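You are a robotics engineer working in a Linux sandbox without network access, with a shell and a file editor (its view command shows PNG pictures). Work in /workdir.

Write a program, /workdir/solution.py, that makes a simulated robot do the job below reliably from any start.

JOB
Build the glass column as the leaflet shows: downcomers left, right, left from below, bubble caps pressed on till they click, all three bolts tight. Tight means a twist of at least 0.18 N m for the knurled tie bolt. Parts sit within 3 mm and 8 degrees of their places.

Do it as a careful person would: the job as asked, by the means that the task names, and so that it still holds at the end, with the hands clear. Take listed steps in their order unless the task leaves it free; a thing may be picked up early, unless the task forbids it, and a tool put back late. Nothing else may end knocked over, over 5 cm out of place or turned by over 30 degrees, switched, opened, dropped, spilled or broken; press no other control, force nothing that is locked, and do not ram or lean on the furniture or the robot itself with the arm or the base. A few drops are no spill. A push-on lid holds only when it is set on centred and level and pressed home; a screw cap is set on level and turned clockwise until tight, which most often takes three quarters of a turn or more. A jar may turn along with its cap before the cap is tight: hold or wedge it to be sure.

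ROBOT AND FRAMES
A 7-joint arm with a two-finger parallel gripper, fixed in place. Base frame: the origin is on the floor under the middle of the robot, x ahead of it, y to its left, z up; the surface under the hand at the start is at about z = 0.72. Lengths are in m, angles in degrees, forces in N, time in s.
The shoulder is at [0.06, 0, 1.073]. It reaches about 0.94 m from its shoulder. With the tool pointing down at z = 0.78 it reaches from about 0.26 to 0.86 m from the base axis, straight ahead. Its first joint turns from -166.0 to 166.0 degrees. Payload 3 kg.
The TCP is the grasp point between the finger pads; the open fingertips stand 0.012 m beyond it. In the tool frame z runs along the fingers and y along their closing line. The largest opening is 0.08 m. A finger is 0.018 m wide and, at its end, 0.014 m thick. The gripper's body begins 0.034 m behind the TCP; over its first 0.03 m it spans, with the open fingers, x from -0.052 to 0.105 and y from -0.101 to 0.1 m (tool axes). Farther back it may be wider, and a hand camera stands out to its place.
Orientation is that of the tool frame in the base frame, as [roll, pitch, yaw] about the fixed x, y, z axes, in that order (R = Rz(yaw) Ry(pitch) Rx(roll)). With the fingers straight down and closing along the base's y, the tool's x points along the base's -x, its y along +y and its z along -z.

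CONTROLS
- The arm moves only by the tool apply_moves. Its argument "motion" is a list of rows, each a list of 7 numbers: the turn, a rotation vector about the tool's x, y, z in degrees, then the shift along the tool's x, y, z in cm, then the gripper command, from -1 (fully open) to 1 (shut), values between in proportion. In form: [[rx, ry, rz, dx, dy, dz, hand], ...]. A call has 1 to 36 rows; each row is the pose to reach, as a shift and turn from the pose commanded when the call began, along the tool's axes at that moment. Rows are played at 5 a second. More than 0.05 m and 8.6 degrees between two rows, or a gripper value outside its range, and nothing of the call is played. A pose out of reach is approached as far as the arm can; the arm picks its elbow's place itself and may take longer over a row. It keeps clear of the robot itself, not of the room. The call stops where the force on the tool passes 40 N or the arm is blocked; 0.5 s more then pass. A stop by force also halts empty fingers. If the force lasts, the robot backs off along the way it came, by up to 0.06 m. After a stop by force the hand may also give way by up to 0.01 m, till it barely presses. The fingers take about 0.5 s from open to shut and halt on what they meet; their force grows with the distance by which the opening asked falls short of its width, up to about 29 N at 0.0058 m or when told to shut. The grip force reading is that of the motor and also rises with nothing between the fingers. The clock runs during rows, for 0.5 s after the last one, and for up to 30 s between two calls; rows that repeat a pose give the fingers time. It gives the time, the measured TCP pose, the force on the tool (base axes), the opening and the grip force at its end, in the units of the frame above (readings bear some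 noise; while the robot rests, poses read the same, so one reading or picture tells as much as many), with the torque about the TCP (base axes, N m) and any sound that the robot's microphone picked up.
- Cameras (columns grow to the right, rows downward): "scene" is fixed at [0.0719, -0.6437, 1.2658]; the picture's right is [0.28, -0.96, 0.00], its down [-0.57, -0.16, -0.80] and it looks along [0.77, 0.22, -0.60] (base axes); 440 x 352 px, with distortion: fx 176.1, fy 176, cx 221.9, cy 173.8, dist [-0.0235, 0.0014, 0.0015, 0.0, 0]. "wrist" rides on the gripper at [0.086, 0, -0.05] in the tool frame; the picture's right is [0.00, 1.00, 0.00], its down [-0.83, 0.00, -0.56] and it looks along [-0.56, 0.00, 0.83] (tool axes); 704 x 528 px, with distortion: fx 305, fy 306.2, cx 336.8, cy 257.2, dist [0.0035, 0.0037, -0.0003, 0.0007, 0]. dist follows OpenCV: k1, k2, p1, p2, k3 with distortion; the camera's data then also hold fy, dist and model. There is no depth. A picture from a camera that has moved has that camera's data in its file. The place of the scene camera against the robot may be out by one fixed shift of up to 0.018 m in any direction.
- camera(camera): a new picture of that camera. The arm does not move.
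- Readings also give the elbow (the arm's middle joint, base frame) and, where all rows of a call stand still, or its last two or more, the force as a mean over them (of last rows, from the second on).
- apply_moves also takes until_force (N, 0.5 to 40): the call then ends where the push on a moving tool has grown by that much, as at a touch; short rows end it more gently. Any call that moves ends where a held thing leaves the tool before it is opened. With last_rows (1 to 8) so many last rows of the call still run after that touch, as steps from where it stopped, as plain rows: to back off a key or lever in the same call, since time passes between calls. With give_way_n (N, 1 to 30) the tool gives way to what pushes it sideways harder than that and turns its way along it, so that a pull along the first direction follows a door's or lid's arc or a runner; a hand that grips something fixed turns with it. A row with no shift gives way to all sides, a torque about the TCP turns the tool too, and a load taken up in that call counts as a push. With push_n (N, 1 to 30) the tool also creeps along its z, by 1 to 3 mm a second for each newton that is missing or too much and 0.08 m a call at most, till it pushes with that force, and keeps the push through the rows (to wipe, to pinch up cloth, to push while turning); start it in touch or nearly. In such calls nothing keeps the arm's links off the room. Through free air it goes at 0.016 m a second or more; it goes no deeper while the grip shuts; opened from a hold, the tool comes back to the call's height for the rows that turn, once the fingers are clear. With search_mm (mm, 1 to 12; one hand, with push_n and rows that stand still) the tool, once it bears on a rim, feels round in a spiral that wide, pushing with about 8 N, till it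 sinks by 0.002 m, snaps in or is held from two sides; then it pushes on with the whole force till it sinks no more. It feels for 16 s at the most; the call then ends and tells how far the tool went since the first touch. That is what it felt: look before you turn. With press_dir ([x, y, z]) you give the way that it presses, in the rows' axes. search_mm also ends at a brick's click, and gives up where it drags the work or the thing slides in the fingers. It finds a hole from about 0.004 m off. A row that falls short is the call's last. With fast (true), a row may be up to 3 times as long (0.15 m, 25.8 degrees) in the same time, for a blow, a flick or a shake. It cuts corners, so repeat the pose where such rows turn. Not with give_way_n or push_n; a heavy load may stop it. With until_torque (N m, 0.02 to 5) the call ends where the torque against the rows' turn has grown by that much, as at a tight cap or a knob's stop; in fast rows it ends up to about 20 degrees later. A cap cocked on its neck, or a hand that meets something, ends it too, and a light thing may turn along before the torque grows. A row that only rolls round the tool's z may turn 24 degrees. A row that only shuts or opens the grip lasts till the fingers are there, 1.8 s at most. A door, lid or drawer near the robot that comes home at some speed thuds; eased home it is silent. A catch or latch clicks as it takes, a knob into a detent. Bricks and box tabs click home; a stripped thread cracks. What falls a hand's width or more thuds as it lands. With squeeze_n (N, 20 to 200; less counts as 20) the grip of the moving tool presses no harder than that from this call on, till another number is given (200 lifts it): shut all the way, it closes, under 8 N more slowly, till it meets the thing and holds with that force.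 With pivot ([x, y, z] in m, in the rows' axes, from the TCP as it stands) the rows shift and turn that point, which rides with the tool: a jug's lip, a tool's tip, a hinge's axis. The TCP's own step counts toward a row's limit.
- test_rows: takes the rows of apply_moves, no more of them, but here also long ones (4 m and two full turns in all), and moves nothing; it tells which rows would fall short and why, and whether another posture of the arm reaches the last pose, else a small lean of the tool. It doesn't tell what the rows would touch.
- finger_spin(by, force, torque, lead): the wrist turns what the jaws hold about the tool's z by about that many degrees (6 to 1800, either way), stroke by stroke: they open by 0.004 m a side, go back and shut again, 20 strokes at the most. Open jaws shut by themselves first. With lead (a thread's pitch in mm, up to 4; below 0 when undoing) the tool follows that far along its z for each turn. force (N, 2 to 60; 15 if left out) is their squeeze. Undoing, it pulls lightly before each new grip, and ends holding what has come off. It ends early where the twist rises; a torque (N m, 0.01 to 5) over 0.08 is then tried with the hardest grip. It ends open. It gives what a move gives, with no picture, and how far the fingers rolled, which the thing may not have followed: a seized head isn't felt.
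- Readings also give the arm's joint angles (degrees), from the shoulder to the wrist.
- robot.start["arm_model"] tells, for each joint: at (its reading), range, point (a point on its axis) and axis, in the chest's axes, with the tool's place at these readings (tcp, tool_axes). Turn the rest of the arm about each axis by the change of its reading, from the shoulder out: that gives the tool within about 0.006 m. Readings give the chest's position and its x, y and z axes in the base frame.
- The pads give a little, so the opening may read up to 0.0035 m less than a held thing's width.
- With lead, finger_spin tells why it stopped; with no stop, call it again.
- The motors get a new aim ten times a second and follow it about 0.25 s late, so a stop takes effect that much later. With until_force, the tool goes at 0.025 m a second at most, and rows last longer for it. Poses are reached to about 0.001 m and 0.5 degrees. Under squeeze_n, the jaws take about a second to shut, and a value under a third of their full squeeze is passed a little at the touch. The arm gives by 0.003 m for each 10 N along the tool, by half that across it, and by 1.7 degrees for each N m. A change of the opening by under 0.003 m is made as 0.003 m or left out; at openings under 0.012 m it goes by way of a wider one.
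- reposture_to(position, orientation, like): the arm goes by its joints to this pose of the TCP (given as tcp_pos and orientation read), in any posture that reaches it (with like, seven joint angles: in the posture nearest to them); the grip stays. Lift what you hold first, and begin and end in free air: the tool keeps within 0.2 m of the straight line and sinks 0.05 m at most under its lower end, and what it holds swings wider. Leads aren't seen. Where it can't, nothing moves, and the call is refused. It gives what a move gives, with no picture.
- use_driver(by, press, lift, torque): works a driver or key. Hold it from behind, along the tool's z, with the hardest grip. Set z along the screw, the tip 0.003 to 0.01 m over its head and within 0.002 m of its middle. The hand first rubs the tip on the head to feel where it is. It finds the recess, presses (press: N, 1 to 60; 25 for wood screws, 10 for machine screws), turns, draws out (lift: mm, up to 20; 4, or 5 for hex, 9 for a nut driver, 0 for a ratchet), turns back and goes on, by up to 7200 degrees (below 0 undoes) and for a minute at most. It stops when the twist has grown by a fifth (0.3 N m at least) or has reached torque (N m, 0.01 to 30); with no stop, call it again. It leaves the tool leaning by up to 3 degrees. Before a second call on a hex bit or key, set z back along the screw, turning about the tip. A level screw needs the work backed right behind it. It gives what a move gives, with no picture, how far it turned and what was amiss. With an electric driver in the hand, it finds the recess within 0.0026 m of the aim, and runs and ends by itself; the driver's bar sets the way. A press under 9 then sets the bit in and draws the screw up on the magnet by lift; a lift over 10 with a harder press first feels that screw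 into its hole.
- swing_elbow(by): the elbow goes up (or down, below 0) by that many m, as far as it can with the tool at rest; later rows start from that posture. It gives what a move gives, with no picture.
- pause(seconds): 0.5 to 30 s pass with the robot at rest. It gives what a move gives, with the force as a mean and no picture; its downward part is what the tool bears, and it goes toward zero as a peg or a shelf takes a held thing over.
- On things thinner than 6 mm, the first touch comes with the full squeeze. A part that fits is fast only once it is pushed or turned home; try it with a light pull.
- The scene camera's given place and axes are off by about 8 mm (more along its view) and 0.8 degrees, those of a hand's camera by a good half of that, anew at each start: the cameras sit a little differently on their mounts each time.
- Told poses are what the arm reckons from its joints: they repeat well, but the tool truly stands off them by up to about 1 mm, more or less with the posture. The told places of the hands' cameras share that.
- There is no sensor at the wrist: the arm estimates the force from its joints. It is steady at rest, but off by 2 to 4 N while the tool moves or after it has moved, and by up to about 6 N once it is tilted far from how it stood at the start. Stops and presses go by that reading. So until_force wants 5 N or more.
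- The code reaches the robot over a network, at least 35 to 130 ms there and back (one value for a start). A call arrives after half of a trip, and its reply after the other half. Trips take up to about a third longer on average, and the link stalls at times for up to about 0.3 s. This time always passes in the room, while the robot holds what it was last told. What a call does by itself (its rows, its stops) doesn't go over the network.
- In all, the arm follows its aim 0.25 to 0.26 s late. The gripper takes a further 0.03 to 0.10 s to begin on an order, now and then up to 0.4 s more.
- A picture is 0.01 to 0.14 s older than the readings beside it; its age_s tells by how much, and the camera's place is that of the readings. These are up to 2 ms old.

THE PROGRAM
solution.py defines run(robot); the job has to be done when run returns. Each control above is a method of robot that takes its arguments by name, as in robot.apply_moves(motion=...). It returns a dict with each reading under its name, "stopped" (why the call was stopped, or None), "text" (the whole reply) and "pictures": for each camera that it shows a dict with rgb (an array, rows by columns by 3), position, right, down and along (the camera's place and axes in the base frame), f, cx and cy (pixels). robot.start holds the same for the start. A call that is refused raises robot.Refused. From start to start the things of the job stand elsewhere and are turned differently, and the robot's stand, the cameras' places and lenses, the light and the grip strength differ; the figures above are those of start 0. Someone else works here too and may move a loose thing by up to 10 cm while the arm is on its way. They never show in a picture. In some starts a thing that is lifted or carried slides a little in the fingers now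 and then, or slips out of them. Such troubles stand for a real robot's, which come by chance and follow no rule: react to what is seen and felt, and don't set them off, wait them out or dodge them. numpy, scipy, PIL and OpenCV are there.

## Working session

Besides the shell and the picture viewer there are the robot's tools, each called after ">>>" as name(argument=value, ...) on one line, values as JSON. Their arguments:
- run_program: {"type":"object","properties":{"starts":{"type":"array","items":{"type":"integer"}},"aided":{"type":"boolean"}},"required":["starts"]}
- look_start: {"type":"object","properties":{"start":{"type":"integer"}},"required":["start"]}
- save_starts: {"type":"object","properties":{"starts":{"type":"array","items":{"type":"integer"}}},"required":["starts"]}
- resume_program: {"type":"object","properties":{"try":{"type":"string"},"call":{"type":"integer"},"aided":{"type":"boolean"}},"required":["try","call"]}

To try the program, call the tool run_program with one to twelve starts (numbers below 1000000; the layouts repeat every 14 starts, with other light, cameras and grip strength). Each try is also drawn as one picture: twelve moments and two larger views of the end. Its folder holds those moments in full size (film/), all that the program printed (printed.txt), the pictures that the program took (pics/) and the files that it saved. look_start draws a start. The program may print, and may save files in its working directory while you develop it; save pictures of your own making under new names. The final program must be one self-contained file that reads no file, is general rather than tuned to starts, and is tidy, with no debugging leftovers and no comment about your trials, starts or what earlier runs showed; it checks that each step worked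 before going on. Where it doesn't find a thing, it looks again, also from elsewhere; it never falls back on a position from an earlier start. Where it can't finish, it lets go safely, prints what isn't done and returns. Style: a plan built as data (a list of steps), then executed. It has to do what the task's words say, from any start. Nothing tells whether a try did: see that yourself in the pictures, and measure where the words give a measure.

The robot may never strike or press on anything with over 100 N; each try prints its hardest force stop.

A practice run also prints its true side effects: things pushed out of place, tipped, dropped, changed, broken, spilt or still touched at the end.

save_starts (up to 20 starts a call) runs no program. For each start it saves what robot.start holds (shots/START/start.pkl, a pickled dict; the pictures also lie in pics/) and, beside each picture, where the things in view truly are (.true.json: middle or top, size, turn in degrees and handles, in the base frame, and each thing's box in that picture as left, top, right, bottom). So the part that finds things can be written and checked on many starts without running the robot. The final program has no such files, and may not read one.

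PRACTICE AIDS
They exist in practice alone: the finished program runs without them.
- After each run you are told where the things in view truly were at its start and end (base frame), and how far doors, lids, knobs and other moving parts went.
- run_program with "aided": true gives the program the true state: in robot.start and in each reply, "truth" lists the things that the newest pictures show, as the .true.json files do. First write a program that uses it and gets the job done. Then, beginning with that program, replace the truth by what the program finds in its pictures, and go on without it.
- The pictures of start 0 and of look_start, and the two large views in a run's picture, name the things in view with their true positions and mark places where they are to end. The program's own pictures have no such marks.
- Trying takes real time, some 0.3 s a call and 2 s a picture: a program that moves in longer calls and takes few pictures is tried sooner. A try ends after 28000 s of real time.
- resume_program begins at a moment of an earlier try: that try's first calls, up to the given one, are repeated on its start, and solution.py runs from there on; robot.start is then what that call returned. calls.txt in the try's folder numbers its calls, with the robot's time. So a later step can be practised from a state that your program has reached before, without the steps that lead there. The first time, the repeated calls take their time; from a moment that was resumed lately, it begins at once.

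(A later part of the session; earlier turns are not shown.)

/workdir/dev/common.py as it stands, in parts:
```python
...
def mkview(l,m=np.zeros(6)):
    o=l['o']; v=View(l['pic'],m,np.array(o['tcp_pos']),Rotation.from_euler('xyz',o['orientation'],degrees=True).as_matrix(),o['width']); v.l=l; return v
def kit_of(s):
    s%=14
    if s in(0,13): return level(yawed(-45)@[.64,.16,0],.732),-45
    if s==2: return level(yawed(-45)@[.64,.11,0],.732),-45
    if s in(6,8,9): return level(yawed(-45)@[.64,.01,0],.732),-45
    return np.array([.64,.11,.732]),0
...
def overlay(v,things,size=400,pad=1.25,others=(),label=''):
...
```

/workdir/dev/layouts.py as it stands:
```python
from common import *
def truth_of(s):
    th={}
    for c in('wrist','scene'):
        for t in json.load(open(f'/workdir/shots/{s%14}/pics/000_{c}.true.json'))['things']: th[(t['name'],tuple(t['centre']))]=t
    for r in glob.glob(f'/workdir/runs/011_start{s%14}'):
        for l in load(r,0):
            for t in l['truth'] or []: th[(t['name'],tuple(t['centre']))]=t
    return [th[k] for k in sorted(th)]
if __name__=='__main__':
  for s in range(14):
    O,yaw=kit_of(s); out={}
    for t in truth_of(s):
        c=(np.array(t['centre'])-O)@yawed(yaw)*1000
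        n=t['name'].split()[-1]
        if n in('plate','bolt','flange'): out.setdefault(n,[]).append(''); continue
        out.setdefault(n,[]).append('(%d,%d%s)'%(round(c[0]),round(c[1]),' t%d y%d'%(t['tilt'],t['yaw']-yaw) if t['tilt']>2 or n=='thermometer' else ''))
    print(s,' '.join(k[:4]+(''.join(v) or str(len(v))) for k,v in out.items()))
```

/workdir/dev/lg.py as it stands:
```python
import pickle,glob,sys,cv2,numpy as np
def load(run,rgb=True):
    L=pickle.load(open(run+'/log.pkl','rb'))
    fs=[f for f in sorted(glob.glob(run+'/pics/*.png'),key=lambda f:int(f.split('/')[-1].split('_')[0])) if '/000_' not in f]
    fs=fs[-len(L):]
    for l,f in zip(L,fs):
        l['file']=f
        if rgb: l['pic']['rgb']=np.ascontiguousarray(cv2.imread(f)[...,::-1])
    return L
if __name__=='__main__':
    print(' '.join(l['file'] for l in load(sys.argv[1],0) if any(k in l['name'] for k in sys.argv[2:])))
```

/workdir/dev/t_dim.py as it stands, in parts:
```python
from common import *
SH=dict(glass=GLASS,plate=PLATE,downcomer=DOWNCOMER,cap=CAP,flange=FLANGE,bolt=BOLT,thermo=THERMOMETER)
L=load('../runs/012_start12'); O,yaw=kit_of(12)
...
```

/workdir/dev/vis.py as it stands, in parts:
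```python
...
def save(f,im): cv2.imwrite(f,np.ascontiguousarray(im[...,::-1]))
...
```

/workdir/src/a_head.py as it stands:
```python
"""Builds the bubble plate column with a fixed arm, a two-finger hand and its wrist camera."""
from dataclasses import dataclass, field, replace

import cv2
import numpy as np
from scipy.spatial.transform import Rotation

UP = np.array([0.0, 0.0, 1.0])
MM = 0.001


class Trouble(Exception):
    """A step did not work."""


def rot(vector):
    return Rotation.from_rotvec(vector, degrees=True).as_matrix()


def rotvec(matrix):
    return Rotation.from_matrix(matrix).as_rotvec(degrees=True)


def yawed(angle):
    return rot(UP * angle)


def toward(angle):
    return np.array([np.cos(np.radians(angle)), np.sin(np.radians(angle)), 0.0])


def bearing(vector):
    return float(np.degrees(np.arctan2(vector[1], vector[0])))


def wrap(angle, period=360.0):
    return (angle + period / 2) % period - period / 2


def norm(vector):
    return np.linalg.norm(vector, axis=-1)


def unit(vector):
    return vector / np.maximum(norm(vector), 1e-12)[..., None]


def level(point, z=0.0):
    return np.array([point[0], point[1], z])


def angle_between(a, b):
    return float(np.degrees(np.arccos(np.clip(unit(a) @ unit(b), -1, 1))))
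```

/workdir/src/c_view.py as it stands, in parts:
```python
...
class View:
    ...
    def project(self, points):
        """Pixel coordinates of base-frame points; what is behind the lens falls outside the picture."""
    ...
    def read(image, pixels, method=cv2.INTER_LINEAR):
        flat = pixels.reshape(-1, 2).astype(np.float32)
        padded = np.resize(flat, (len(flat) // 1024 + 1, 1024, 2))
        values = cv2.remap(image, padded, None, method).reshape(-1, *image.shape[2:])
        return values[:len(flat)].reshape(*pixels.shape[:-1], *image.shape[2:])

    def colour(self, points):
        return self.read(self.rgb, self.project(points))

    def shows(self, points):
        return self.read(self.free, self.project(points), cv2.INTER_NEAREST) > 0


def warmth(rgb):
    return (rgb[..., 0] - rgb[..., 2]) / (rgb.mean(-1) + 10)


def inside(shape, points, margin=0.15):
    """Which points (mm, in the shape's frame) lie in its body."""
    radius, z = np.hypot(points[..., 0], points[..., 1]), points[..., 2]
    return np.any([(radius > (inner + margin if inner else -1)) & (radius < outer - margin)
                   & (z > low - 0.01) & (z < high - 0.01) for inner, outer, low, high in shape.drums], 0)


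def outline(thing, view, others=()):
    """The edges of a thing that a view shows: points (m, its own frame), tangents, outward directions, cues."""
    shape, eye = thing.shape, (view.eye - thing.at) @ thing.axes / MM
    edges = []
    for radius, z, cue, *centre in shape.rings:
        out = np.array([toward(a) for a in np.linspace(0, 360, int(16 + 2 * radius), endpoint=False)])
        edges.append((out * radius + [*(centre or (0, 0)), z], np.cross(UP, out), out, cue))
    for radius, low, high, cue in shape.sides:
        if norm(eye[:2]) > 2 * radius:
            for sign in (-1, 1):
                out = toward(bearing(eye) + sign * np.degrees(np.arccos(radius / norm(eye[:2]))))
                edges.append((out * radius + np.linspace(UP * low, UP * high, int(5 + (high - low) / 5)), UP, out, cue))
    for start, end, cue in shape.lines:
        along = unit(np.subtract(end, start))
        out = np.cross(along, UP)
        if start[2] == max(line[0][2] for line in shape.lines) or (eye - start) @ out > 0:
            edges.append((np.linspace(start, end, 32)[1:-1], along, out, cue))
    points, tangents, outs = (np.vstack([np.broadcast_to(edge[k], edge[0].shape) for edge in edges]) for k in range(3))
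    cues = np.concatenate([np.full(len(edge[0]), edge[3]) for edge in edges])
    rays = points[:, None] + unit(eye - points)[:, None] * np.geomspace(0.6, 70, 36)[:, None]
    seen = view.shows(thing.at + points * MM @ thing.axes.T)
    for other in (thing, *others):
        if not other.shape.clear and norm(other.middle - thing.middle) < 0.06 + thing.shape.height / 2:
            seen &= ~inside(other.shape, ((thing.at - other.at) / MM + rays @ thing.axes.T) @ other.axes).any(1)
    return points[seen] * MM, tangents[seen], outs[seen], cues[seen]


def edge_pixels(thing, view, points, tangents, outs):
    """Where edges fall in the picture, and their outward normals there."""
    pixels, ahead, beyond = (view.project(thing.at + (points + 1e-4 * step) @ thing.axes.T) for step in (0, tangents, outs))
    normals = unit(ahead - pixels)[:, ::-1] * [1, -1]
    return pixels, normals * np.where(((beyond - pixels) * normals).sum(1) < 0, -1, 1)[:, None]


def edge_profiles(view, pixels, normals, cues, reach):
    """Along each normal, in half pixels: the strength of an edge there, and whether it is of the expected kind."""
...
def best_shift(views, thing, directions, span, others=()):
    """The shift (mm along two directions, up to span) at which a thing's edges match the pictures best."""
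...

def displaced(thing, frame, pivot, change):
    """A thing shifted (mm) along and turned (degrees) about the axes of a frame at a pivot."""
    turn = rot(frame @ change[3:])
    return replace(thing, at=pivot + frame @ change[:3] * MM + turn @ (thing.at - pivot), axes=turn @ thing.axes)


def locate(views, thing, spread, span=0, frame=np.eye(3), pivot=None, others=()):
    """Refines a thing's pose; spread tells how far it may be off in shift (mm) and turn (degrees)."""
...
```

```bash
cd /workdir && cat > src/b_kit.py <<'E'
# ---------------------------------------------------------------- the kit

ANY, DARK, LIGHT, WARM, COOL = range(5)  # how the inside of an edge differs from its outside


@dataclass(eq=False)
class Shape:
    """A piece of the kit in mm, z up from its lowest point as it stands."""
    name: str
    drums: list                                 # solid: (inner radius, outer radius, from z, to z)
    rings: list = field(default_factory=list)   # round edges: (radius, z, cue[, x, y])
    sides: list = field(default_factory=list)   # flanks of cylinders: (radius, from z, to z, cue)
    lines: list = field(default_factory=list)   # straight edges, anticlockwise: (from, to, cue)
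    face: tuple = ()                            # what catches the eye: (inner radius, outer radius, z, cue)
    grip: tuple = ()                            # where it is held: (width, from z, to z, z of the TCP)
    period: float = 0.0                         # the turn after which it looks the same; 0 if round
    lying: float = 0.0                          # its tilt when it has fallen over
    clear: bool = False                         # its own body hides none of its edges

    @property
    def height(self):
        return max(drum[3] for drum in self.drums) * MM

    @property
    def radius(self):
        return max(drum[1] for drum in self.drums) * MM

    @cached_property
    def skin(self):
        """Points (m) on its outside."""
        rims = [circle(outer, int(8 + 2 * outer)) + UP * z for _, outer, low, high in self.drums
                for z in np.linspace(low, high, 2 + int((high - low) / 12))]
        return np.vstack(rims + [np.linspace(start, end, 30) for start, end, _ in self.lines]) * MM


@dataclass(eq=False)
class Thing:
    """A shape somewhere: its origin and axes in the base frame."""
    shape: Shape
    at: np.ndarray
    axes: np.ndarray = field(default_factory=lambda: np.eye(3))
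    score: float = 0.0

    def point(self, x=0.0, y=0.0, z=0.0):
        return self.at + self.axes @ [x, y, z]

    def local(self, points):
        return (points - self.at) @ self.axes

    def spun(self, angle):
        return replace(self, axes=self.axes @ yawed(angle))

    def shifted(self, shift):
        return replace(self, at=self.at + shift)

    @property
    def skin(self):
        return self.at + self.shape.skin @ self.axes.T

    @property
    def top(self):
        return self.point(z=self.shape.height)

    @property
    def middle(self):
        return self.point(z=self.shape.height / 2)

    @property
    def tilt(self):
        return angle_between(self.axes[:, 2], UP)

    @property
    def yaw(self):
        return bearing(self.axes[:, 0])


def circle(radius, count):
    angles = np.linspace(0, 2 * np.pi, count, endpoint=False)
    return radius * np.stack([np.cos(angles), np.sin(angles), 0 * angles], -1)


TABLE = 0.72
BOARD = np.array([(-0.12, -0.42, -0.012), (0.18, 0.42, 0.0)])  # corners, from the middle of the foot
STEEL = [(-70, -85, 16), (80, -85, 16), (80, 85, 16), (-70, 85, 16)]
LOBES = circle(52, 3)
DOWNCOMER_OFFSET = 18

FOOT = Shape(
    "foot", drums=[(0, 35, 16, 20), (24.7, 26.6, 20, 25)], face=(0, 35, 20, WARM), period=360,
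    rings=[(35, 20, WARM), (35, 16, WARM)],
    lines=[(STEEL[k - 1], STEEL[k], ANY) for k in range(4)])
GLASS = Shape(
    "glass", drums=[(27, 30, 0, 34)], face=(26, 31, 34, LIGHT), grip=(60, 0, 34, 25), clear=True,
    rings=[(29.7, 33.8, LIGHT), (27.1, 33.8, DARK), (29.8, 1.1, LIGHT), (26.9, 1.1, DARK)])
PLATE = Shape(
    "plate", drums=[(24.9, 26.6, 0, 11), (24.7, 25.5, 11, 13), (0, 29.8, 5, 8), (0, 6, 8, 20.5), (0, 4.3, 20.5, 22)],
    face=(0, 30, 8, WARM), grip=(12, 8, 21, 26.5), period=360,
    rings=[(29.9, 8, WARM), (29.8, 5, WARM), (26.6, 8, COOL), (25, 8, WARM), (24.7, 13, WARM), (4.3, 22, DARK),
           (5.2, 8, ANY, DOWNCOMER_OFFSET, 0)])
DOWNCOMER = Shape(
    "downcomer", drums=[(0, 4, 0, 16), (0, 6, 16, 32)], face=(0, 6, 28, WARM), grip=(12, 16, 32, 35),
    rings=[(6, 32, ANY), (2.8, 32, DARK)], sides=[(6, 17, 31, WARM), (4, 2, 15, WARM)])
CAP = Shape(
    "cap", drums=[(6, 9.8, 0, 15), (0, 9, 15, 16.6), (0, 5, 16.6, 18)], face=(0, 10, 16, WARM), grip=(20, 0, 16, 19),
    rings=[(9.2, 16.6, WARM), (9.7, 0, WARM)], sides=[(9.9, 1, 15, WARM)])
FLANGE = Shape(
    "flange", drums=[(24.9, 26.6, 0, 5), (0, 37, 5, 10), (10.5, 13.5, 10, 34.5), (11.2, 12.3, 34.5, 36)],
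    face=(0, 45, 10, WARM), grip=(27, 10, 35, 31), period=120,
    rings=[(11.1, 36, ANY)] + [(4.5, 10, ANY, x, y) for x, y, _ in LOBES], sides=[(13.4, 11, 34, ANY)],
    lines=[tuple(lobe + 12 * toward(120 * k - 60) + UP * 10 for lobe in LOBES[[k - 1, k]]) + (ANY,) for k in range(3)])
BOLT = Shape(
    "bolt", drums=[(0, 3, 0, 166), (0, 12.7, 166, 178)], face=(0, 13, 176, DARK), grip=(26, 166, 178, 179),
    rings=[(12.8, 177.7, DARK), (12.7, 166.5, DARK)], sides=[(12.9, 167, 177, DARK), (3, 4, 160, ANY)])
THERMOMETER = Shape(
    "thermometer", drums=[(0, 10, 0, 19), (0, 13, 19, 25), (0, 20.8, 25, 38)],
    face=(0, 17, 38, LIGHT), grip=(42, 25, 38, 36), period=360, lying=65,
    rings=[(19, 38, LIGHT), (20.8, 25.3, ANY)], sides=[(20.9, 26, 37, ANY), (10, 2, 18, LIGHT)],
    lines=[((3, -0.7, 38), (13, -0.7, 38), DARK), ((13, 0.7, 38), (3, 0.7, 38), DARK)])

HOLDERS = [  # fixed to the board: their shape and their places (m) from the middle of the foot
    (Shape("stand", [(0, 22, 0, 12)]), [(-0.05, 0.17), (0.04, 0.17), (0.13, 0.17), (-0.005, -0.345)]),
    (Shape("downcomer holder", [(4.5, 9, 0, 18)]), [(-0.045, -0.15), (-0.045, -0.205), (-0.045, -0.26)]),
    (Shape("peg", [(0, 5, 0, 6)]), [(0.015, -0.15), (0.015, -0.205), (0.015, -0.26)]),
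    (Shape("bolt holder", [(3.5, 9, 0, 45)]), [(0.13, -0.16), (0.13, -0.245), (0.13, -0.33)]),
    (Shape("cup", [(10.5, 15, 0, 22)]), [(0.13, 0.0)])]


class Board:
    """The board that the kit comes on, placed by the foot as it first stands."""

    def __init__(self, foot):
        self.frame = foot
        self.holders = [Thing(shape, foot.point(x, y)) for shape, places in HOLDERS for x, y in places]
        self.leaflet = np.array([foot.point(0.2 + 0.18 * up, y, 0.27 * up - 0.012)
                                 for up in np.linspace(0, 1, 16) for y in np.linspace(0.08, 0.49, 20)])

    def ground(self, points):
        """The height of the board or the table under each point."""
        local = self.frame.local(points)[..., :2]
        return self.frame.at[2] + BOARD[0, 2] * ((local < BOARD[0, :2]) | (local > BOARD[1, :2])).any(-1)

    def grid(self, step, beyond):
        x, y = np.meshgrid(*(np.arange(low - beyond, high + beyond, step) for low, high in BOARD.T[:2]))
        return self.frame.at + np.stack([x, y, 0 * x], -1) @ self.frame.axes.T


E
sed -i 's/^from dataclasses import dataclass, field, replace$/&\nfrom functools import cached_property/' src/a_head.py
python - <<'E'
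s=open('/workdir/src/c_view.py').read()
s=s.replace('''        out = np.array([toward(a) for a in np.linspace(0, 360, int(16 + 2 * radius), endpoint=False)])
''','''        out = circle(1, int(16 + 2 * radius))
''')
s=s.replace('''        out = np.cross(along, UP)
        if start[2] == max(line[0][2] for line in shape.lines) or (eye - start) @ out > 0:
            edges.append((np.linspace(start, end, 32)[1:-1], along, out, cue))
''','''        count = int(np.clip(norm(np.subtract(end, start)) / 3, 12, 32))
        edges.append((np.linspace(start, end, count)[1:-1], along, np.cross(along, UP), cue))
''')
s=s.replace('''def displaced(thing''','''def best_turn(views, thing, reach, others=()):
    """A thing turned about its own axis to where its holes, corners or marks match the pictures best."""
    marks = replace(thing.shape, rings=[ring for ring in thing.shape.rings if ring[3:]], sides=[])

    def merit(angle):
        turned, total = replace(thing.spun(angle), shape=marks), 0.0
        for view in views:
            points, tangents, outs, cues = outline(turned, view, others)
            if len(points):
                _, strength, fitting = edge_profiles(view, *edge_pixels(turned, view, points, tangents, outs), cues, reach)
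                strength = np.minimum((strength * fitting).max(1), np.median((strength * fitting).max(1)))
                total += ((strength - 5) / (strength + 15)).sum()
        return total

    return thing.spun(max(np.arange(0, thing.shape.period, 4), key=merit, default=0))


def displaced(thing''')
open('/workdir/src/c_view.py','w').write(s)
E
cat > src/d_find.py <<'E'
# ---------------------------------------------------------------- finding things

CELL = 0.0015
SEEN = 0.45  # the share of its edges that a thing has to show


def steepness(view, points):
    return view.shows(points) * unit(view.eye - points)[..., 2]


def spots(views, grid, face, count):
    """The points of a level grid around which the pictures look most like a face."""
    inner, outer, _, cue = face
    steep = np.array([steepness(view, grid) for view in views])
    rgb = np.choose(steep.argmax(0)[..., None], [view.colour(grid) for view in views])
    tone = warmth(rgb) if cue == WARM else np.log(rgb.mean(-1) + 10) * (1 if cue == LIGHT else -1)
    shown = (steep.max(0) > 0).astype(np.float32)
    band = max(4, (outer - inner) / 3)
    steps = np.arange(-int((outer + band) * MM / CELL), int((outer + band) * MM / CELL) + 1) * CELL / MM
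    x, y = np.meshgrid(steps, steps)
    off = np.maximum(inner - np.hypot(x, y), np.hypot(x, y) - outer)

    def mean(mask):
        return cv2.filter2D(tone * shown, -1, mask / mask.sum()) / np.maximum(cv2.filter2D(shown, -1, mask / mask.sum()), 1e-3)

    quarters = [(x * sx >= 0) & (y * sy >= 0) for sx in (-1, 1) for sy in (-1, 1)]
    contrast = np.sort([mean(quarter & (off <= 0)) - mean(quarter & (off > 0) & (off <= band)) for quarter in quarters], 0)
    merit = contrast[:2].mean(0) * (cv2.blur(shown, x.shape) > 0.8)
    peaks = (merit > 0) & (merit == cv2.dilate(merit, np.ones((len(steps) * 2 // 3 | 1,) * 2)))
    return grid[peaks][np.argsort(-merit[peaks])[:count]]


def views_of(views, point, count=3):
    """The views that show a point, the steepest first."""
    around = point + circle(0.015, 6)
    steep = [steepness(view, around).min() for view in views]
    return [views[k] for k in np.argsort(steep)[::-1][:count] if steep[k] > 0]


def recognise(views, thing, others=()):
    """Fits a rough guess to the views: across the first one, then along its line of sight, then freely."""
    span = 6 + thing.shape.radius / MM / 4
    thing = locate(views[:1], thing, [5, 5, 0, 0, 0, 0], span, others=others)
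    if len(views) > 1:
        sight = unit(views[0].eye - thing.middle)
        directions = np.array([sight, 0.1 * unit(np.cross(sight, views[1].eye - thing.middle))])
        thing = thing.shifted(best_shift(views, thing, directions, 18, others) * MM @ directions)
    for _ in range(2):
        thing = locate(views, thing, [5, 5, 5, 3, 3, 3], pivot=thing.middle, others=others)
    return thing


def plain(shape):
    """A shape without the edges that depend on how it is turned."""
    return replace(shape, rings=[ring for ring in shape.rings if not ring[3:]], lines=[])


def standing_at(views, shape, spot, others=()):
    guess = Thing(plain(shape), spot - UP * shape.face[2] * MM)
    guess = replace(locate(views[:1], guess, [5, 5, 0, 0, 0, 0], 8, others=others), shape=shape)
    if guess.score < 0.2:
        return guess
    return recognise(views, best_turn(views[:1], guess, 2), others)


def tilted_at(views, shape, spot, tilt, others=()):
    poses = [yawed(angle) @ rot([0, tilt, 0]) for angle in range(0, 360, 20)]
    guesses = [Thing(plain(shape), spot - axes[:, 2] * shape.height * 0.7, axes) for axes in poses]
    guesses = [locate(views[:2], guess, [5, 5, 3, 3, 3, 8], 20, pivot=guess.middle, others=others) for guess in guesses]
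    return replace(recognise(views, max(guesses, key=lambda guess: guess.score), others), shape=shape)


def overlap(one, other, margin=1.5):
    return any(inside(a.shape, a.local(b.skin) / MM, margin).mean() > 0.1 for a, b in ((one, other), (other, one)))


def find(views, board, shape, count, known):
    """Up to count things of a shape that the views show on or near the board, apart from the known ones."""
    grid = board.grid(CELL, 0.13) + UP * shape.face[2] * MM
    others, found = board.holders + known, []

    def taken(point):
        return any(norm((point - thing.middle)[:2]) < thing.shape.radius + shape.radius / 2 for thing in known + found)

    def possible(thing):
        lift = (thing.skin[:, 2] - board.ground(thing.skin)).min()
        return (thing.score > SEEN and -0.006 < lift < 0.024 and not taken(thing.middle)
                and not any(overlap(thing, holder) for holder in board.holders))

    places = [(spot, views_of(views, spot)) for spot in spots(views, grid, shape.face, 30)]
    places = [(spot, near) for spot, near in places if near and not taken(spot)][:3 * count + 5]
    for tilt in filter(lambda tilt: tilt is not None, (0, 18, shape.lying or None)):
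        if len(found) < count:
            free = [(spot, near) for spot, near in places if not taken(spot)]
            things = ([tilted_at(near, shape, spot, tilt, others) for spot, near in free[:4]] if tilt else
                      [standing_at(near, shape, spot, others) for spot, near in free])
            for thing in sorted(things, key=lambda thing: -thing.score):
                DEBUG.append(thing)
                if len(found) < count and possible(thing):
                    found.append(thing)
    return found


def find_foot(view):
    """The foot as one view shows it, or None."""
    x, y = np.meshgrid(np.arange(0, 1.0, CELL), np.arange(-0.9, 0.9, CELL))
    grid = np.stack([x, y, 0 * x + TABLE - BOARD[0, 2] + FOOT.face[2] * MM], -1)
    feet = [standing_at([view], FOOT, spot) for spot in spots([view], grid, FOOT.face, 8)]
    foot = max(feet, key=lambda foot: foot.score, default=None)
    return Thing(FOOT, foot.at, yawed(foot.yaw)) if foot and foot.score > SEEN else None


E
cat > dev/t_find.py <<'E'
from common import *
import common, time
from layouts import truth_of
C=pickle.load(open('cal.pkl','rb')); common.DEBUG=D=[]
for s in map(int,sys.argv[1:]):
    r=f'../runs/011_start{s}'; O,yaw=kit_of(s); m,fa,fy=C[s]
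    V=[mkview(l,m) for l in load(r) if l['name']=='survey']; foot=Thing(FOOT,fa,yawed(fy)); B=Board(foot); known=[foot]; T=truth_of(s); t0=time.time(); out=[]
    for sh,n in ((FLANGE,1),(PLATE,3),(GLASS,4),(THERMOMETER,1),(CAP,3),(DOWNCOMER,3)):
        D.clear(); F=find(V,B,sh,n,known); known+=F
        def err(f): return min(norm(np.array(t['centre'])+fa-O-f.middle-(sh is FLANGE)*toward(yaw)*.013) for t in T if sh.name in t['name'])*1000
        out.append(sh.name[:3]+' '+' '.join('%d/%.0f/t%d'%(f.score*100,err(f),f.tilt)+('/y%d'%wrap(f.yaw-yaw,sh.period) if sh.period else '') for f in F)+('' if len(F)==n else ' MISSING')+' x%d'%max([0]+[d.score*100 for d in D if err(d)>6]))
    print(s,' | '.join(out),'%.0fs'%(time.time()-t0),flush=True)
E
cd dev; export OMP_NUM_THREADS=1; python t_find.py 0 1 2 3 4 >/tmp/a 2>&1 & python t_find.py 5 6 9 11 13 > /tmp/b 2>&1; wait; cat /tmp/a /tmp/b
```

```text
0 fla  MISSING x60 | pla  MISSING x47 | gla 90/1/t0 89/2/t0 87/1/t0 86/1/t0 x23 | the 94/1/t65/y-175 x39 | cap 73/1/t1 71/1/t3 62/1/t2 x57 | dow 91/0/t2 87/1/t3 MISSING x52 28s
1 fla 90/1/t0/y0 x47 | pla 71/1/t1/y177 MISSING x24 | gla 96/2/t0 94/1/t0 93/1/t0 92/1/t0 x25 | the 89/1/t2/y122 x35 | cap 78/1/t2 77/1/t1 65/1/t1 x60 | dow 96/1/t1 90/1/t1 MISSING x50 20s
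2 fla 88/1/t0/y0 x50 | pla 72/1/t1/y-174 MISSING x24 | gla 96/2/t0 93/1/t0 92/0/t0 91/1/t0 x21 | the 69/1/t1/y-156 x35 | cap 71/0/t2 70/196/t2 65/0/t1 x70 | dow 97/1/t0 92/1/t0 85/2/t7 x53 21s
3 fla 90/1/t0/y0 x45 | pla 76/1/t1/y95 MISSING x31 | gla 97/1/t0 94/1/t0 93/1/t0 93/0/t0 x23 | the 80/1/t1/y71 x34 | cap 77/1/t5 72/0/t1 70/209/t2 x70 | dow 97/1/t0 92/1/t3 91/0/t0 x55 18s
4 fla 83/1/t0/y0 x40 | pla 65/1/t3/y-82 MISSING x21 | gla 92/1/t0 88/1/t0 88/1/t0 81/1/t0 x27 | the 50/2/t2/y-130 x35 | cap 71/1/t5 65/81/t2 61/1/t2 x65 | dow 91/0/t0 88/0/t2 88/1/t3 x48 16s
5 fla  MISSING x61 | pla  MISSING x47 | gla 90/0/t0 85/1/t0 83/1/t0 71/0/t0 x23 | the 84/1/t3/y144 x39 | cap 71/1/t0 61/60/t0 59/0/t2 x61 | dow 86/1/t3 78/1/t0 MISSING x52 21s
6 fla 45/704/t0/y10 x46 | pla 75/1/t0/y-73 MISSING x20 | gla 96/1/t0 94/1/t0 92/0/t0 92/0/t0 x26 | the 86/1/t2/y-77 x37 | cap 81/1/t0 71/1/t2 65/1/t1 x62 | dow 97/1/t1 96/0/t1 94/0/t0 x55 17s
9 fla 81/0/t0/y0 x48 | pla  MISSING x46 | gla 92/1/t0 92/1/t0 91/1/t0 MISSING x28 | the 88/2/t2/y47 x38 | cap 73/1/t1 71/0/t2 70/0/t1 x62 | dow 94/1/t0 94/1/t0 93/1/t0 x43 25s
11 fla 81/1/t0/y0 x46 | pla  MISSING x19 | gla 92/1/t0 92/1/t0 92/1/t0 89/1/t0 x33 | the  MISSING x48 | cap 67/49/t1 63/0/t3 61/0/t2 x67 | dow 89/1/t3 88/1/t2 MISSING x55 26s
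13 fla 47/516/t4/y-4 x47 | pla 77/1/t1/y88 66/1/t1/y-88 MISSING x29 | gla 95/1/t0 88/1/t0 88/1/t0 86/1/t0 x22 | the 86/1/t2/y-61 x37 | cap 69/1/t2 67/1/t1 65/196/t2 x65 | dow 97/1/t1 92/1/t0 56/106/t25 x56 18s
```

```bash
cd /workdir/dev && cat > t_dbg.py <<'E'
from common import *
import common, time
C=pickle.load(open('cal.pkl','rb')); common.DEBUG=D=[]
ims=[]
for a in sys.argv[1:]:
    s,n=a.split(':'); s=int(s); sh=globals()[n]
    r=f'../runs/011_start{s}'; O,yaw=kit_of(s); m,fa,fy=C[s]
    V=[mkview(l,m) for l in load(r) if l['name']=='survey']; foot=Thing(FOOT,fa,yawed(fy)); B=Board(foot)
    for sp in spots(V,B.grid(CELL,.13)+UP*sh.face[2]*MM,sh.face,8):
        near=views_of(V,sp) or V[:1]
        t=standing_at(near,sh,sp,B.holders)
        ims.append(overlay(near[0],[t],180,others=B.holders,label='%d %d %d s%d'%(*(foot.local(t.at)*1000),t.score*100)))
save('/tmp/o.png',grid(ims,8))
E
python t_dbg.py 0:FLANGE 0:PLATE 11:PLATE 0:DOWNCOMER 11:DOWNCOMER 5:CAP 11:THERMOMETER
```

```text
(no output)
```

View /tmp/o.png

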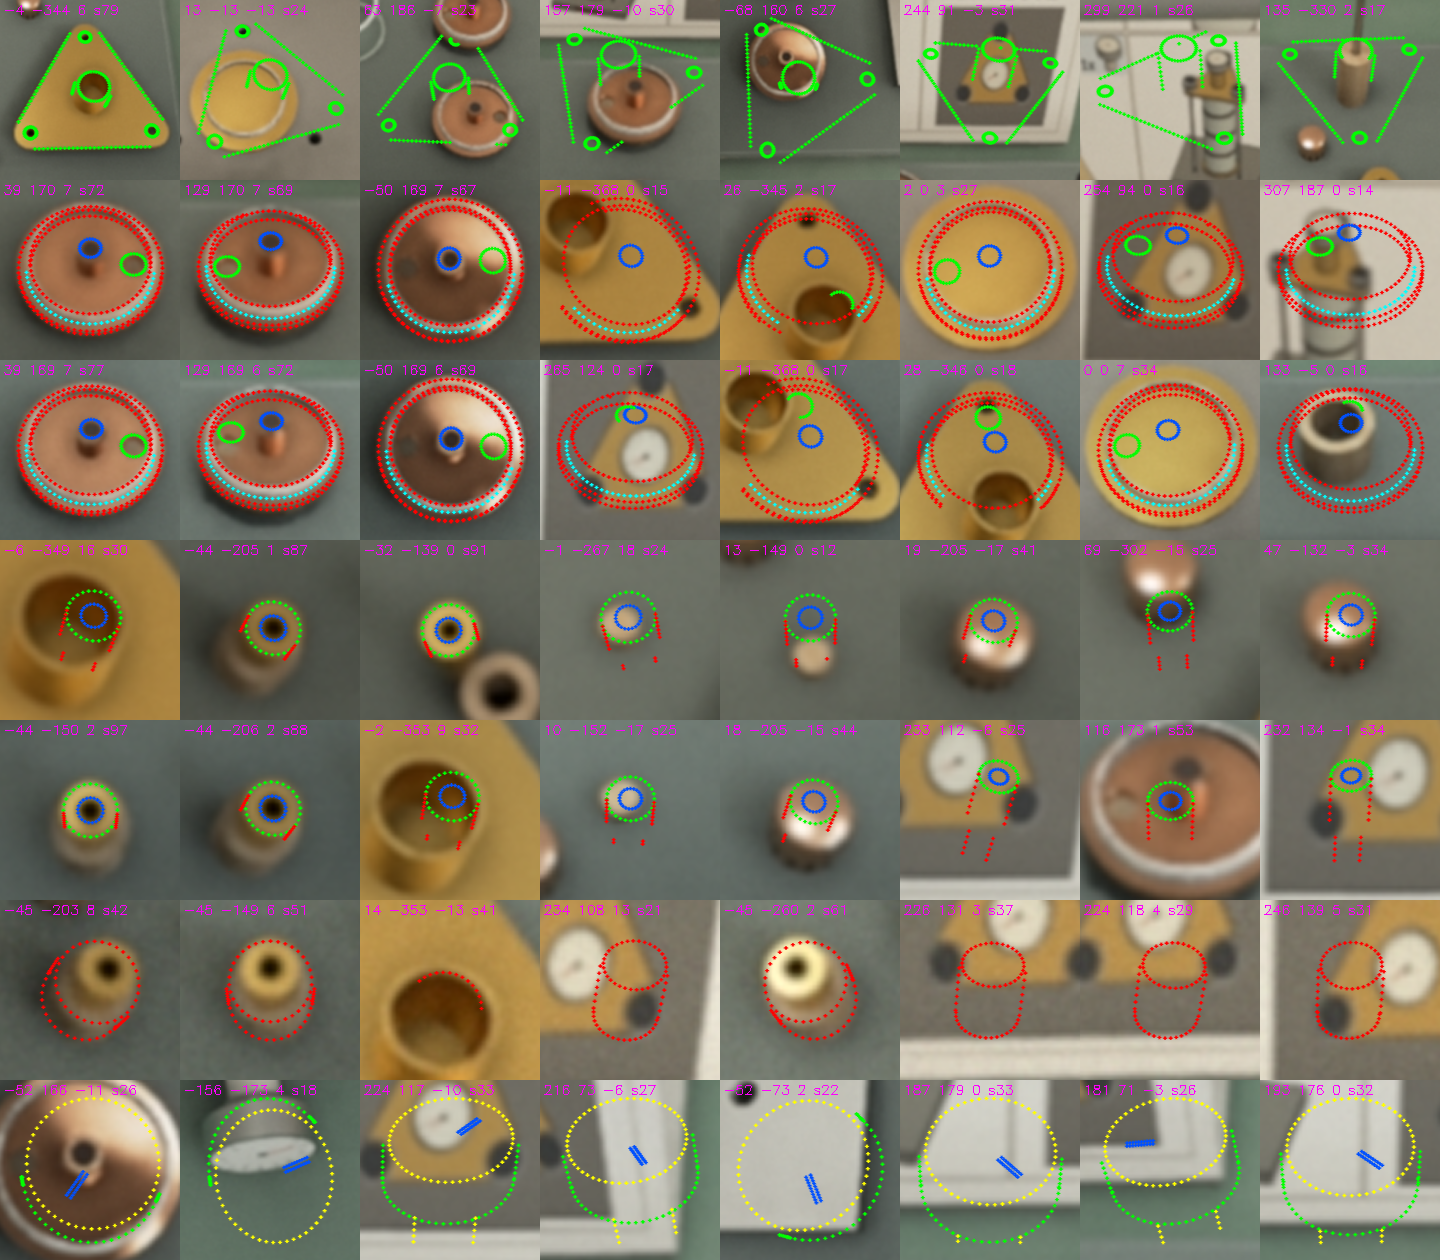

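```bash
cd /workdir && python - <<'E'
s=open('src/b_kit.py').read()
s=s.replace('''    "plate", drums=[(24.9, 26.6, 0, 11), (24.7, 25.5, 11, 13), (0, 29.8, 5, 8), (0, 6, 8, 20.5), (0, 4.3, 20.5, 22)],
    face=(0, 30, 8, WARM), grip=(12, 8, 21, 26.5), period=360,
''','''    "plate", face=(0, 30, 8, WARM), grip=(12, 8, 21, 26.5), period=360,
    drums=[(24.9, 26.6, 0, 11), (24.7, 25.5, 11, 13), (24, 29.8, 5, 8), (0, 25, 5, 6), (0, 6, 6, 20.5), (0, 4.3, 20.5, 22)],
''').replace("(5.2, 8, ANY, DOWNCOMER_OFFSET, 0)]","(5.3, 8, ANY, DOWNCOMER_OFFSET, 0), (4.1, 6, COOL, DOWNCOMER_OFFSET, 0)]")
i=s.index('HOLDERS = ['); j=s.index('class Board')
s=s[:i]+'''HOLDERS = {  # for each part: the drum of its holders, and their places on the board (m from the middle of the foot)
    PLATE: ((0, 16, 0, 12), [(-0.05, 0.17), (0.04, 0.17), (0.13, 0.17)]),
    FLANGE: ((0, 16, 0, 12), [(-0.005, -0.345)]),
    DOWNCOMER: ((4.5, 9, 0, 18), [(-0.045, -0.15), (-0.045, -0.205), (-0.045, -0.26)]),
    CAP: ((0, 5, 0, 6), [(0.015, -0.15), (0.015, -0.205), (0.015, -0.26)]),
    BOLT: ((3.5, 9, 0, 45), [(0.13, -0.16), (0.13, -0.245), (0.13, -0.33)]),
    THERMOMETER: ((10.5, 15, 0, 22), [(0.13, 0.0)])}


'''+s[j:]
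s=s.replace('''        self.holders = [Thing(shape, foot.point(x, y)) for shape, places in HOLDERS for x, y in places]
''','''        self.holders_of = {part: [Thing(Shape("holder", [drum]), foot.point(x, y)) for x, y in places]
                           for part, (drum, places) in HOLDERS.items()}
        self.holders = sum(self.holders_of.values(), [])
''')
open('src/b_kit.py','w').write(s)
E
cat > src/d_find.py <<'E'
# ---------------------------------------------------------------- finding things

CELL = 0.0015
SEEN = 0.5  # the share of its edges that a thing has to show


def steepness(view, points, covers=()):
    """How steeply a view looks down on points; 0 where it doesn't show them or one of the covers is in the way."""
    free = view.free.copy()
    for cover in covers:
        cv2.fillConvexPoly(free, cv2.convexHull(view.project(cover).astype(np.int32)), 0)
    return view.read(cv2.erode(free, None), view.project(points), cv2.INTER_NEAREST) * unit(view.eye - points)[..., 2]


def spots(views, grid, face, count, covers=()):
    """The points of a level grid around which the pictures look most like a face."""
    inner, outer, _, cue = face
    steep, rgb = np.zeros(grid.shape[:2]), np.zeros(grid.shape, np.float32)
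    for view in views:
        here = steepness(view, grid, covers)
        rgb[here > steep] = view.colour(grid)[here > steep]
        steep = np.maximum(steep, here)
    lightness, shown = np.log(rgb.mean(-1) + 10), (steep > 0).astype(np.float32)
    tone = {WARM: warmth(rgb) + 0.4 * lightness, LIGHT: lightness, DARK: -lightness}[cue]
    band = max(4, (outer - inner) / 3)
    half = int((outer + band) * MM / CELL)
    x, y = np.mgrid[-half:half + 1, -half:half + 1] * CELL / MM
    off = np.maximum(inner - np.hypot(x, y), np.hypot(x, y) - outer)

    def contrast(quarter):
        masks = [(quarter & zone) / (quarter & zone).sum() for zone in (off <= 0, (off > 0) & (off <= band))]
        shares = [cv2.filter2D(shown, -1, mask) for mask in masks]
        means = [cv2.filter2D(tone * shown, -1, mask) / np.maximum(share, 0.1) for mask, share in zip(masks, shares)]
        return (means[0] - means[1]) * (np.minimum(*shares) > 0.3)

    merit = np.sort([contrast((x * sx >= 0) & (y * sy >= 0)) for sx in (-1, 1) for sy in (-1, 1)], 0)[:3].mean(0)
    peaks = (merit > 0.02) & (merit == cv2.dilate(merit, np.ones((half * 4 // 3 | 1,) * 2)))
    return list(grid[peaks][np.argsort(-merit[peaks])[:count]])


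def views_of(views, point, count=3):
    """The views that show a point, the steepest first."""
    steep = [steepness(view, point + circle(0.012, 6)).min() for view in views]
    return [views[k] for k in np.argsort(steep)[::-1][:count] if steep[k] > 0]


def recognise(views, thing, others=()):
    """Fits a rough guess to the views: across the first one, then along its line of sight, then freely."""
    thing = locate(views[:1], thing, [5, 5, 0, 0, 0, 0], 6 + thing.shape.radius / MM / 4, others=others)
    if len(views) > 1:
        sight = unit(views[0].eye - thing.middle)
        directions = np.array([sight, 0.1 * unit(np.cross(sight, views[1].eye - thing.middle))])
        thing = thing.shifted(best_shift(views, thing, directions, 18, others) * MM @ directions)
    for _ in range(2):
        thing = locate(views, thing, [5, 5, 5, 3, 3, 3], pivot=thing.middle, others=others)
    return thing


def plain(shape):
    """A shape without the edges that depend on how it is turned."""
    return replace(shape, rings=[ring for ring in shape.rings if not ring[3:]], lines=[])


def standing_at(views, shape, spot, others=()):
    guess = locate(views[:1], Thing(plain(shape), spot - UP * shape.face[2] * MM), [5, 5, 0, 0, 0, 0], 8, others=others)
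    guess = replace(guess, shape=shape)
    return recognise(views, best_turn(views[:1], guess, 2), others) if guess.score > 0.2 else guess


def tilted_at(views, board, shape, spot, tilt, others=()):
    guesses = []
    for angle in range(0, 360, 20):
        axes = yawed(angle) @ rot([0, tilt, 0])
        guess = Thing(plain(shape), spot - axes[:, 2] * shape.height * 0.7, axes)
        guess = guess.shifted(-UP * board.lift(guess))
        guesses.append(locate(views[:2], guess, [5, 5, 3, 3, 3, 8], 20, pivot=guess.middle, others=others))
    return replace(recognise(views, max(guesses, key=lambda guess: guess.score), others), shape=shape)


def find(views, board, shape, count, known):
    """Up to count things of a shape that the views show on or near the board, apart from the known ones."""
    own = board.holders_of.get(shape, [])
    foreign = [holder for holder in board.holders if holder not in own]
    others, found = board.holders + known, []

    def vacant(point):
        return all(norm((point - thing.middle)[:2]) > thing.shape.radius + 0.003 for thing in known + found + foreign)

    def accept(things):
        for thing in sorted(things, key=lambda thing: -thing.score):
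            DEBUG.append(thing) if -0.006 < board.lift(thing) < 0.024 and vacant(thing.middle) else 0
            if len(found) < count and thing.score > SEEN and -0.006 < board.lift(thing) < 0.024 and vacant(thing.middle):
                found.append(thing)

    covers = [board.leaflet] + [thing.skin for thing in known + foreign if not thing.shape.clear]
    rise = UP * shape.face[2] * MM
    places = spots(views, board.grid(CELL, 0.13) + rise, shape.face, 3 * count + 4, covers) + [holder.at + rise for holder in own]
    places = [(spot, near) for spot in places if vacant(spot) and (near := views_of(views, spot))]
    accept([standing_at(near, shape, spot, others) for spot, near in places])
    for tilt in filter(None, (shape.lying, 18)):
        for spot, near in [place for place in places if vacant(place[0])][:4]:
            if len(found) < count:
                accept([tilted_at(near, board, shape, spot, tilt, others)])
    return found


def find_foot(view):
    """The foot as one view shows it, or None."""
    x, y = np.meshgrid(np.arange(0, 1.0, CELL), np.arange(-0.9, 0.9, CELL))
    grid = np.stack([x, y, 0 * x + TABLE - BOARD[0, 2] + FOOT.face[2] * MM], -1)
    feet = [standing_at([view], FOOT, spot) for spot in spots([view], grid, FOOT.face, 8)]
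    foot = max(feet, key=lambda foot: foot.score, default=None)
    return Thing(FOOT, foot.at, yawed(foot.yaw), foot.score) if foot and foot.score > SEEN else None


E
sed -i 's/known=\[foot\]/known=[replace(foot,shape=plain(FOOT))]/; s/(CAP,3),(DOWNCOMER,3)/(DOWNCOMER,3),(CAP,3)/' dev/t_find.py
cd dev; export OMP_NUM_THREADS=1; python t_find.py 0 1 2 3 4 >/tmp/a 2>&1 & python t_find.py 5 6 9 11 13 > /tmp/b 2>&1; wait; cat /tmp/a /tmp/b
```

```text
Traceback (most recent call last):
  File "/workdir/dev/t_find.py", line 9, in <module>
    D.clear(); F=find(V,B,sh,n,known); known+=F
                 ~~~~^^^^^^^^^^^^^^^^
  File "/workdir/src/d_find.py", line 99, in find
    accept([standing_at(near, shape, spot, others) for spot, near in places])
    ~~~~~~^^^^^^^^^^^^^^^^^^^^^^^^^^^^^^^^^^^^^^^^^^^^^^^^^^^^^^^^^^^^^^^^^^^
  File "/workdir/src/d_find.py", line 91, in accept
    DEBUG.append(thing) if -0.006 < board.lift(thing) < 0.024 and vacant(thing.middle) else 0
                                    ^^^^^^^^^^
AttributeError: 'Board' object has no attribute 'lift'
Traceback (most recent call last):
  File "/workdir/dev/t_find.py", line 9, in <module>
    D.clear(); F=find(V,B,sh,n,known); known+=F
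                 ~~~~^^^^^^^^^^^^^^^^
  File "/workdir/src/d_find.py", line 99, in find
    accept([standing_at(near, shape, spot, others) for spot, near in places])
    ~~~~~~^^^^^^^^^^^^^^^^^^^^^^^^^^^^^^^^^^^^^^^^^^^^^^^^^^^^^^^^^^^^^^^^^^^
  File "/workdir/src/d_find.py", line 91, in accept
    DEBUG.append(thing) if -0.006 < board.lift(thing) < 0.024 and vacant(thing.middle) else 0
                                    ^^^^^^^^^^
AttributeError: 'Board' object has no attribute 'lift'
```

```bash
cd /workdir && python - <<'E'
s=open('src/b_kit.py').read()
s=s.replace('''    def grid(self, step''','''    def lift(self, thing):
        """How far a thing is above the ground."""
        return float((thing.skin[:, 2] - self.ground(thing.skin)).min())

    def grid(self, step''')
open('src/b_kit.py','w').write(s)
E
cd dev; export OMP_NUM_THREADS=1; python t_find.py 0 1 2 3 4 >/tmp/a 2>&1 & python t_find.py 5 6 9 11 13 > /tmp/b 2>&1; wait; cat /tmp/a /tmp/b
```

```text
0 fla 79/1/t0/y0 x34 | pla 72/0/t4/y-88 65/1/t3/y-73 63/1/t2/y-3 x7 | gla 90/1/t0 89/2/t0 87/1/t0 86/1/t0 x24 | the 94/1/t65/y-179 x38 | dow 90/1/t2 90/0/t2 87/1/t1 x27 | cap 71/1/t1 70/1/t3 62/1/t2 x36 11s
1 fla 90/1/t0/y0 x17 | pla 84/1/t2/y-89 77/1/t1/y89 74/0/t1/y88 x7 | gla 96/2/t0 94/1/t0 93/1/t0 92/1/t0 x17 | the 90/1/t2/y122 x33 | dow 96/1/t1 91/1/t0 91/1/t2 x43 | cap 78/1/t1 77/1/t0 66/1/t1 x39 9s
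2 fla 87/1/t0/y0 x24 | pla 82/0/t2/y-89 76/1/t1/y89 64/0/t2/y-91 x10 | gla 96/2/t0 93/1/t0 92/0/t0 90/1/t0 x20 | the 68/1/t1/y-156 x28 | dow 97/1/t0 92/1/t0 91/0/t1 x25 | cap 71/0/t3 67/0/t2 65/0/t1 x38 9s
3 fla 89/1/t0/y0 x12 | pla 83/0/t1/y-89 80/0/t0/y89 78/1/t1/y90 x15 | gla 97/1/t0 94/1/t0 93/1/t0 93/0/t0 x19 | the 79/1/t1/y71 x23 | dow 97/1/t0 91/1/t3 91/0/t0 x30 | cap 76/1/t5 73/1/t2 72/0/t1 x40 9s
4 fla 82/1/t0/y0 x31 | pla 73/1/t4/y-89 72/1/t2/y89 61/1/t3/y-75 x9 | gla 92/1/t0 88/1/t0 88/1/t0 81/1/t0 x19 | the 50/2/t2/y-130 x24 | dow 93/0/t0 88/0/t2 87/1/t3 x22 | cap 70/1/t4 62/1/t2 60/1/t0 x37 9s
5 fla 75/0/t0/y0 x27 | pla 70/1/t2/y-88 66/1/t1/y91 62/1/t2/y88 x8 | gla 90/0/t0 85/1/t0 83/1/t0 72/0/t0 x18 | the 84/1/t3/y144 x22 | dow 87/1/t3 80/1/t2 79/1/t0 x28 | cap 71/1/t0 60/0/t2 55/1/t2 x37 9s
6 fla 86/1/t0/y0 x19 | pla 83/0/t2/y-89 77/0/t1/y89 72/1/t0/y-74 x11 | gla 96/1/t0 94/1/t0 92/0/t0 92/0/t0 x19 | the 86/1/t2/y-77 x34 | dow 97/1/t1 97/0/t1 95/0/t0 x32 | cap 79/1/t0 73/1/t2 64/1/t0 x38 9s
9 fla 81/0/t0/y0 x17 | pla 80/0/t2/y-90 77/1/t1/y88 76/2/t1/y88 x6 | gla 92/1/t0 92/1/t0 91/1/t0 MISSING x27 | the 88/2/t2/y47 x28 | dow 94/1/t0 94/1/t1 92/1/t0 x9 | cap 73/1/t1 71/0/t2 70/0/t2 x33 19s
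11 fla 82/1/t0/y0 x20 | pla 78/0/t3/y-88 74/1/t2/y88 64/0/t2/y-70 x7 | gla 92/1/t0 92/1/t0 92/1/t0 89/1/t0 x19 | the 94/0/t65/y-175 x23 | dow 97/0/t0 92/1/t3 89/1/t2 x41 | cap 64/0/t3 62/0/t2 62/0/t0 x38 10s
13 fla 88/2/t0/y0 x22 | pla 80/1/t2/y-89 77/1/t1/y89 64/1/t1/y-72 x10 | gla 95/1/t0 88/1/t0 88/1/t0 86/1/t0 x20 | the 87/1/t2/y-61 x28 | dow 97/1/t1 92/1/t0 92/2/t2 x31 | cap 70/1/t2 67/1/t1 66/2/t2 x40 7s
```

```bash
cd /workdir/dev && python - <<'E'
from common import *
C=pickle.load(open('cal.pkl','rb'))
ims=[]
s=9;sh=GLASS
r=f'../runs/011_start{s}'; O,yaw=kit_of(s); m,fa,fy=C[s]
V=[mkview(l,m) for l in load(r) if l['name']=='survey']; foot=Thing(FOOT,fa,yawed(fy)); B=Board(foot)
print([(foot.local(sp)*1000).astype(int).tolist() for sp in spots(V,B.grid(CELL,.13)+UP*sh.face[2]*MM,sh.face,16,[B.leaflet])])
sp=foot.point(.162,.421,.034); print([steepness(v,sp+circle(.012,6)).min() for v in V])
t=tilted_at(V[:2],B,sh,sp,18); print(t.score,t.tilt,foot.local(t.middle)*1000)
ims+=[overlay(v,[t],360,pad=2) for v in V[:2]]
s=4;sh=THERMOMETER
r=f'../runs/011_start{s}'; O,yaw=kit_of(s); m,fa,fy=C[s]
V=[mkview(l,m) for l in load(r) if l['name']=='survey']; foot=Thing(FOOT,fa,yawed(fy)); B=Board(foot)
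sp=foot.point(-.11,-.081,.038); near=views_of(V,sp); t=standing_at(near,sh,sp)
ims+=[overlay(v,[t],360,pad=1.3) for v in near[:2]]
save('/tmp/o.png',grid(ims,4))
E
```

```text
[[5, 408, 34], [24, 268, 34], [125, 268, 34], [-42, -61, 34], [-17, -352, 34], [-41, 61, 34], [299, 88, 34], [-20, -131, 34], [134, 415, 34], [-15, -59, 34], [-48, -173, 34], [-53, -127, 34], [260, 105, 34], [141, -1, 34], [-42, -23, 34], [-20, -281, 34]]
[np.float64(0.6611345950519034), np.float64(0.0), np.float64(0.0), np.float64(0.0), np.float64(0.0)]
0.8080808080808081 17.787654418534387 [161.76 421.05  13.61]
```

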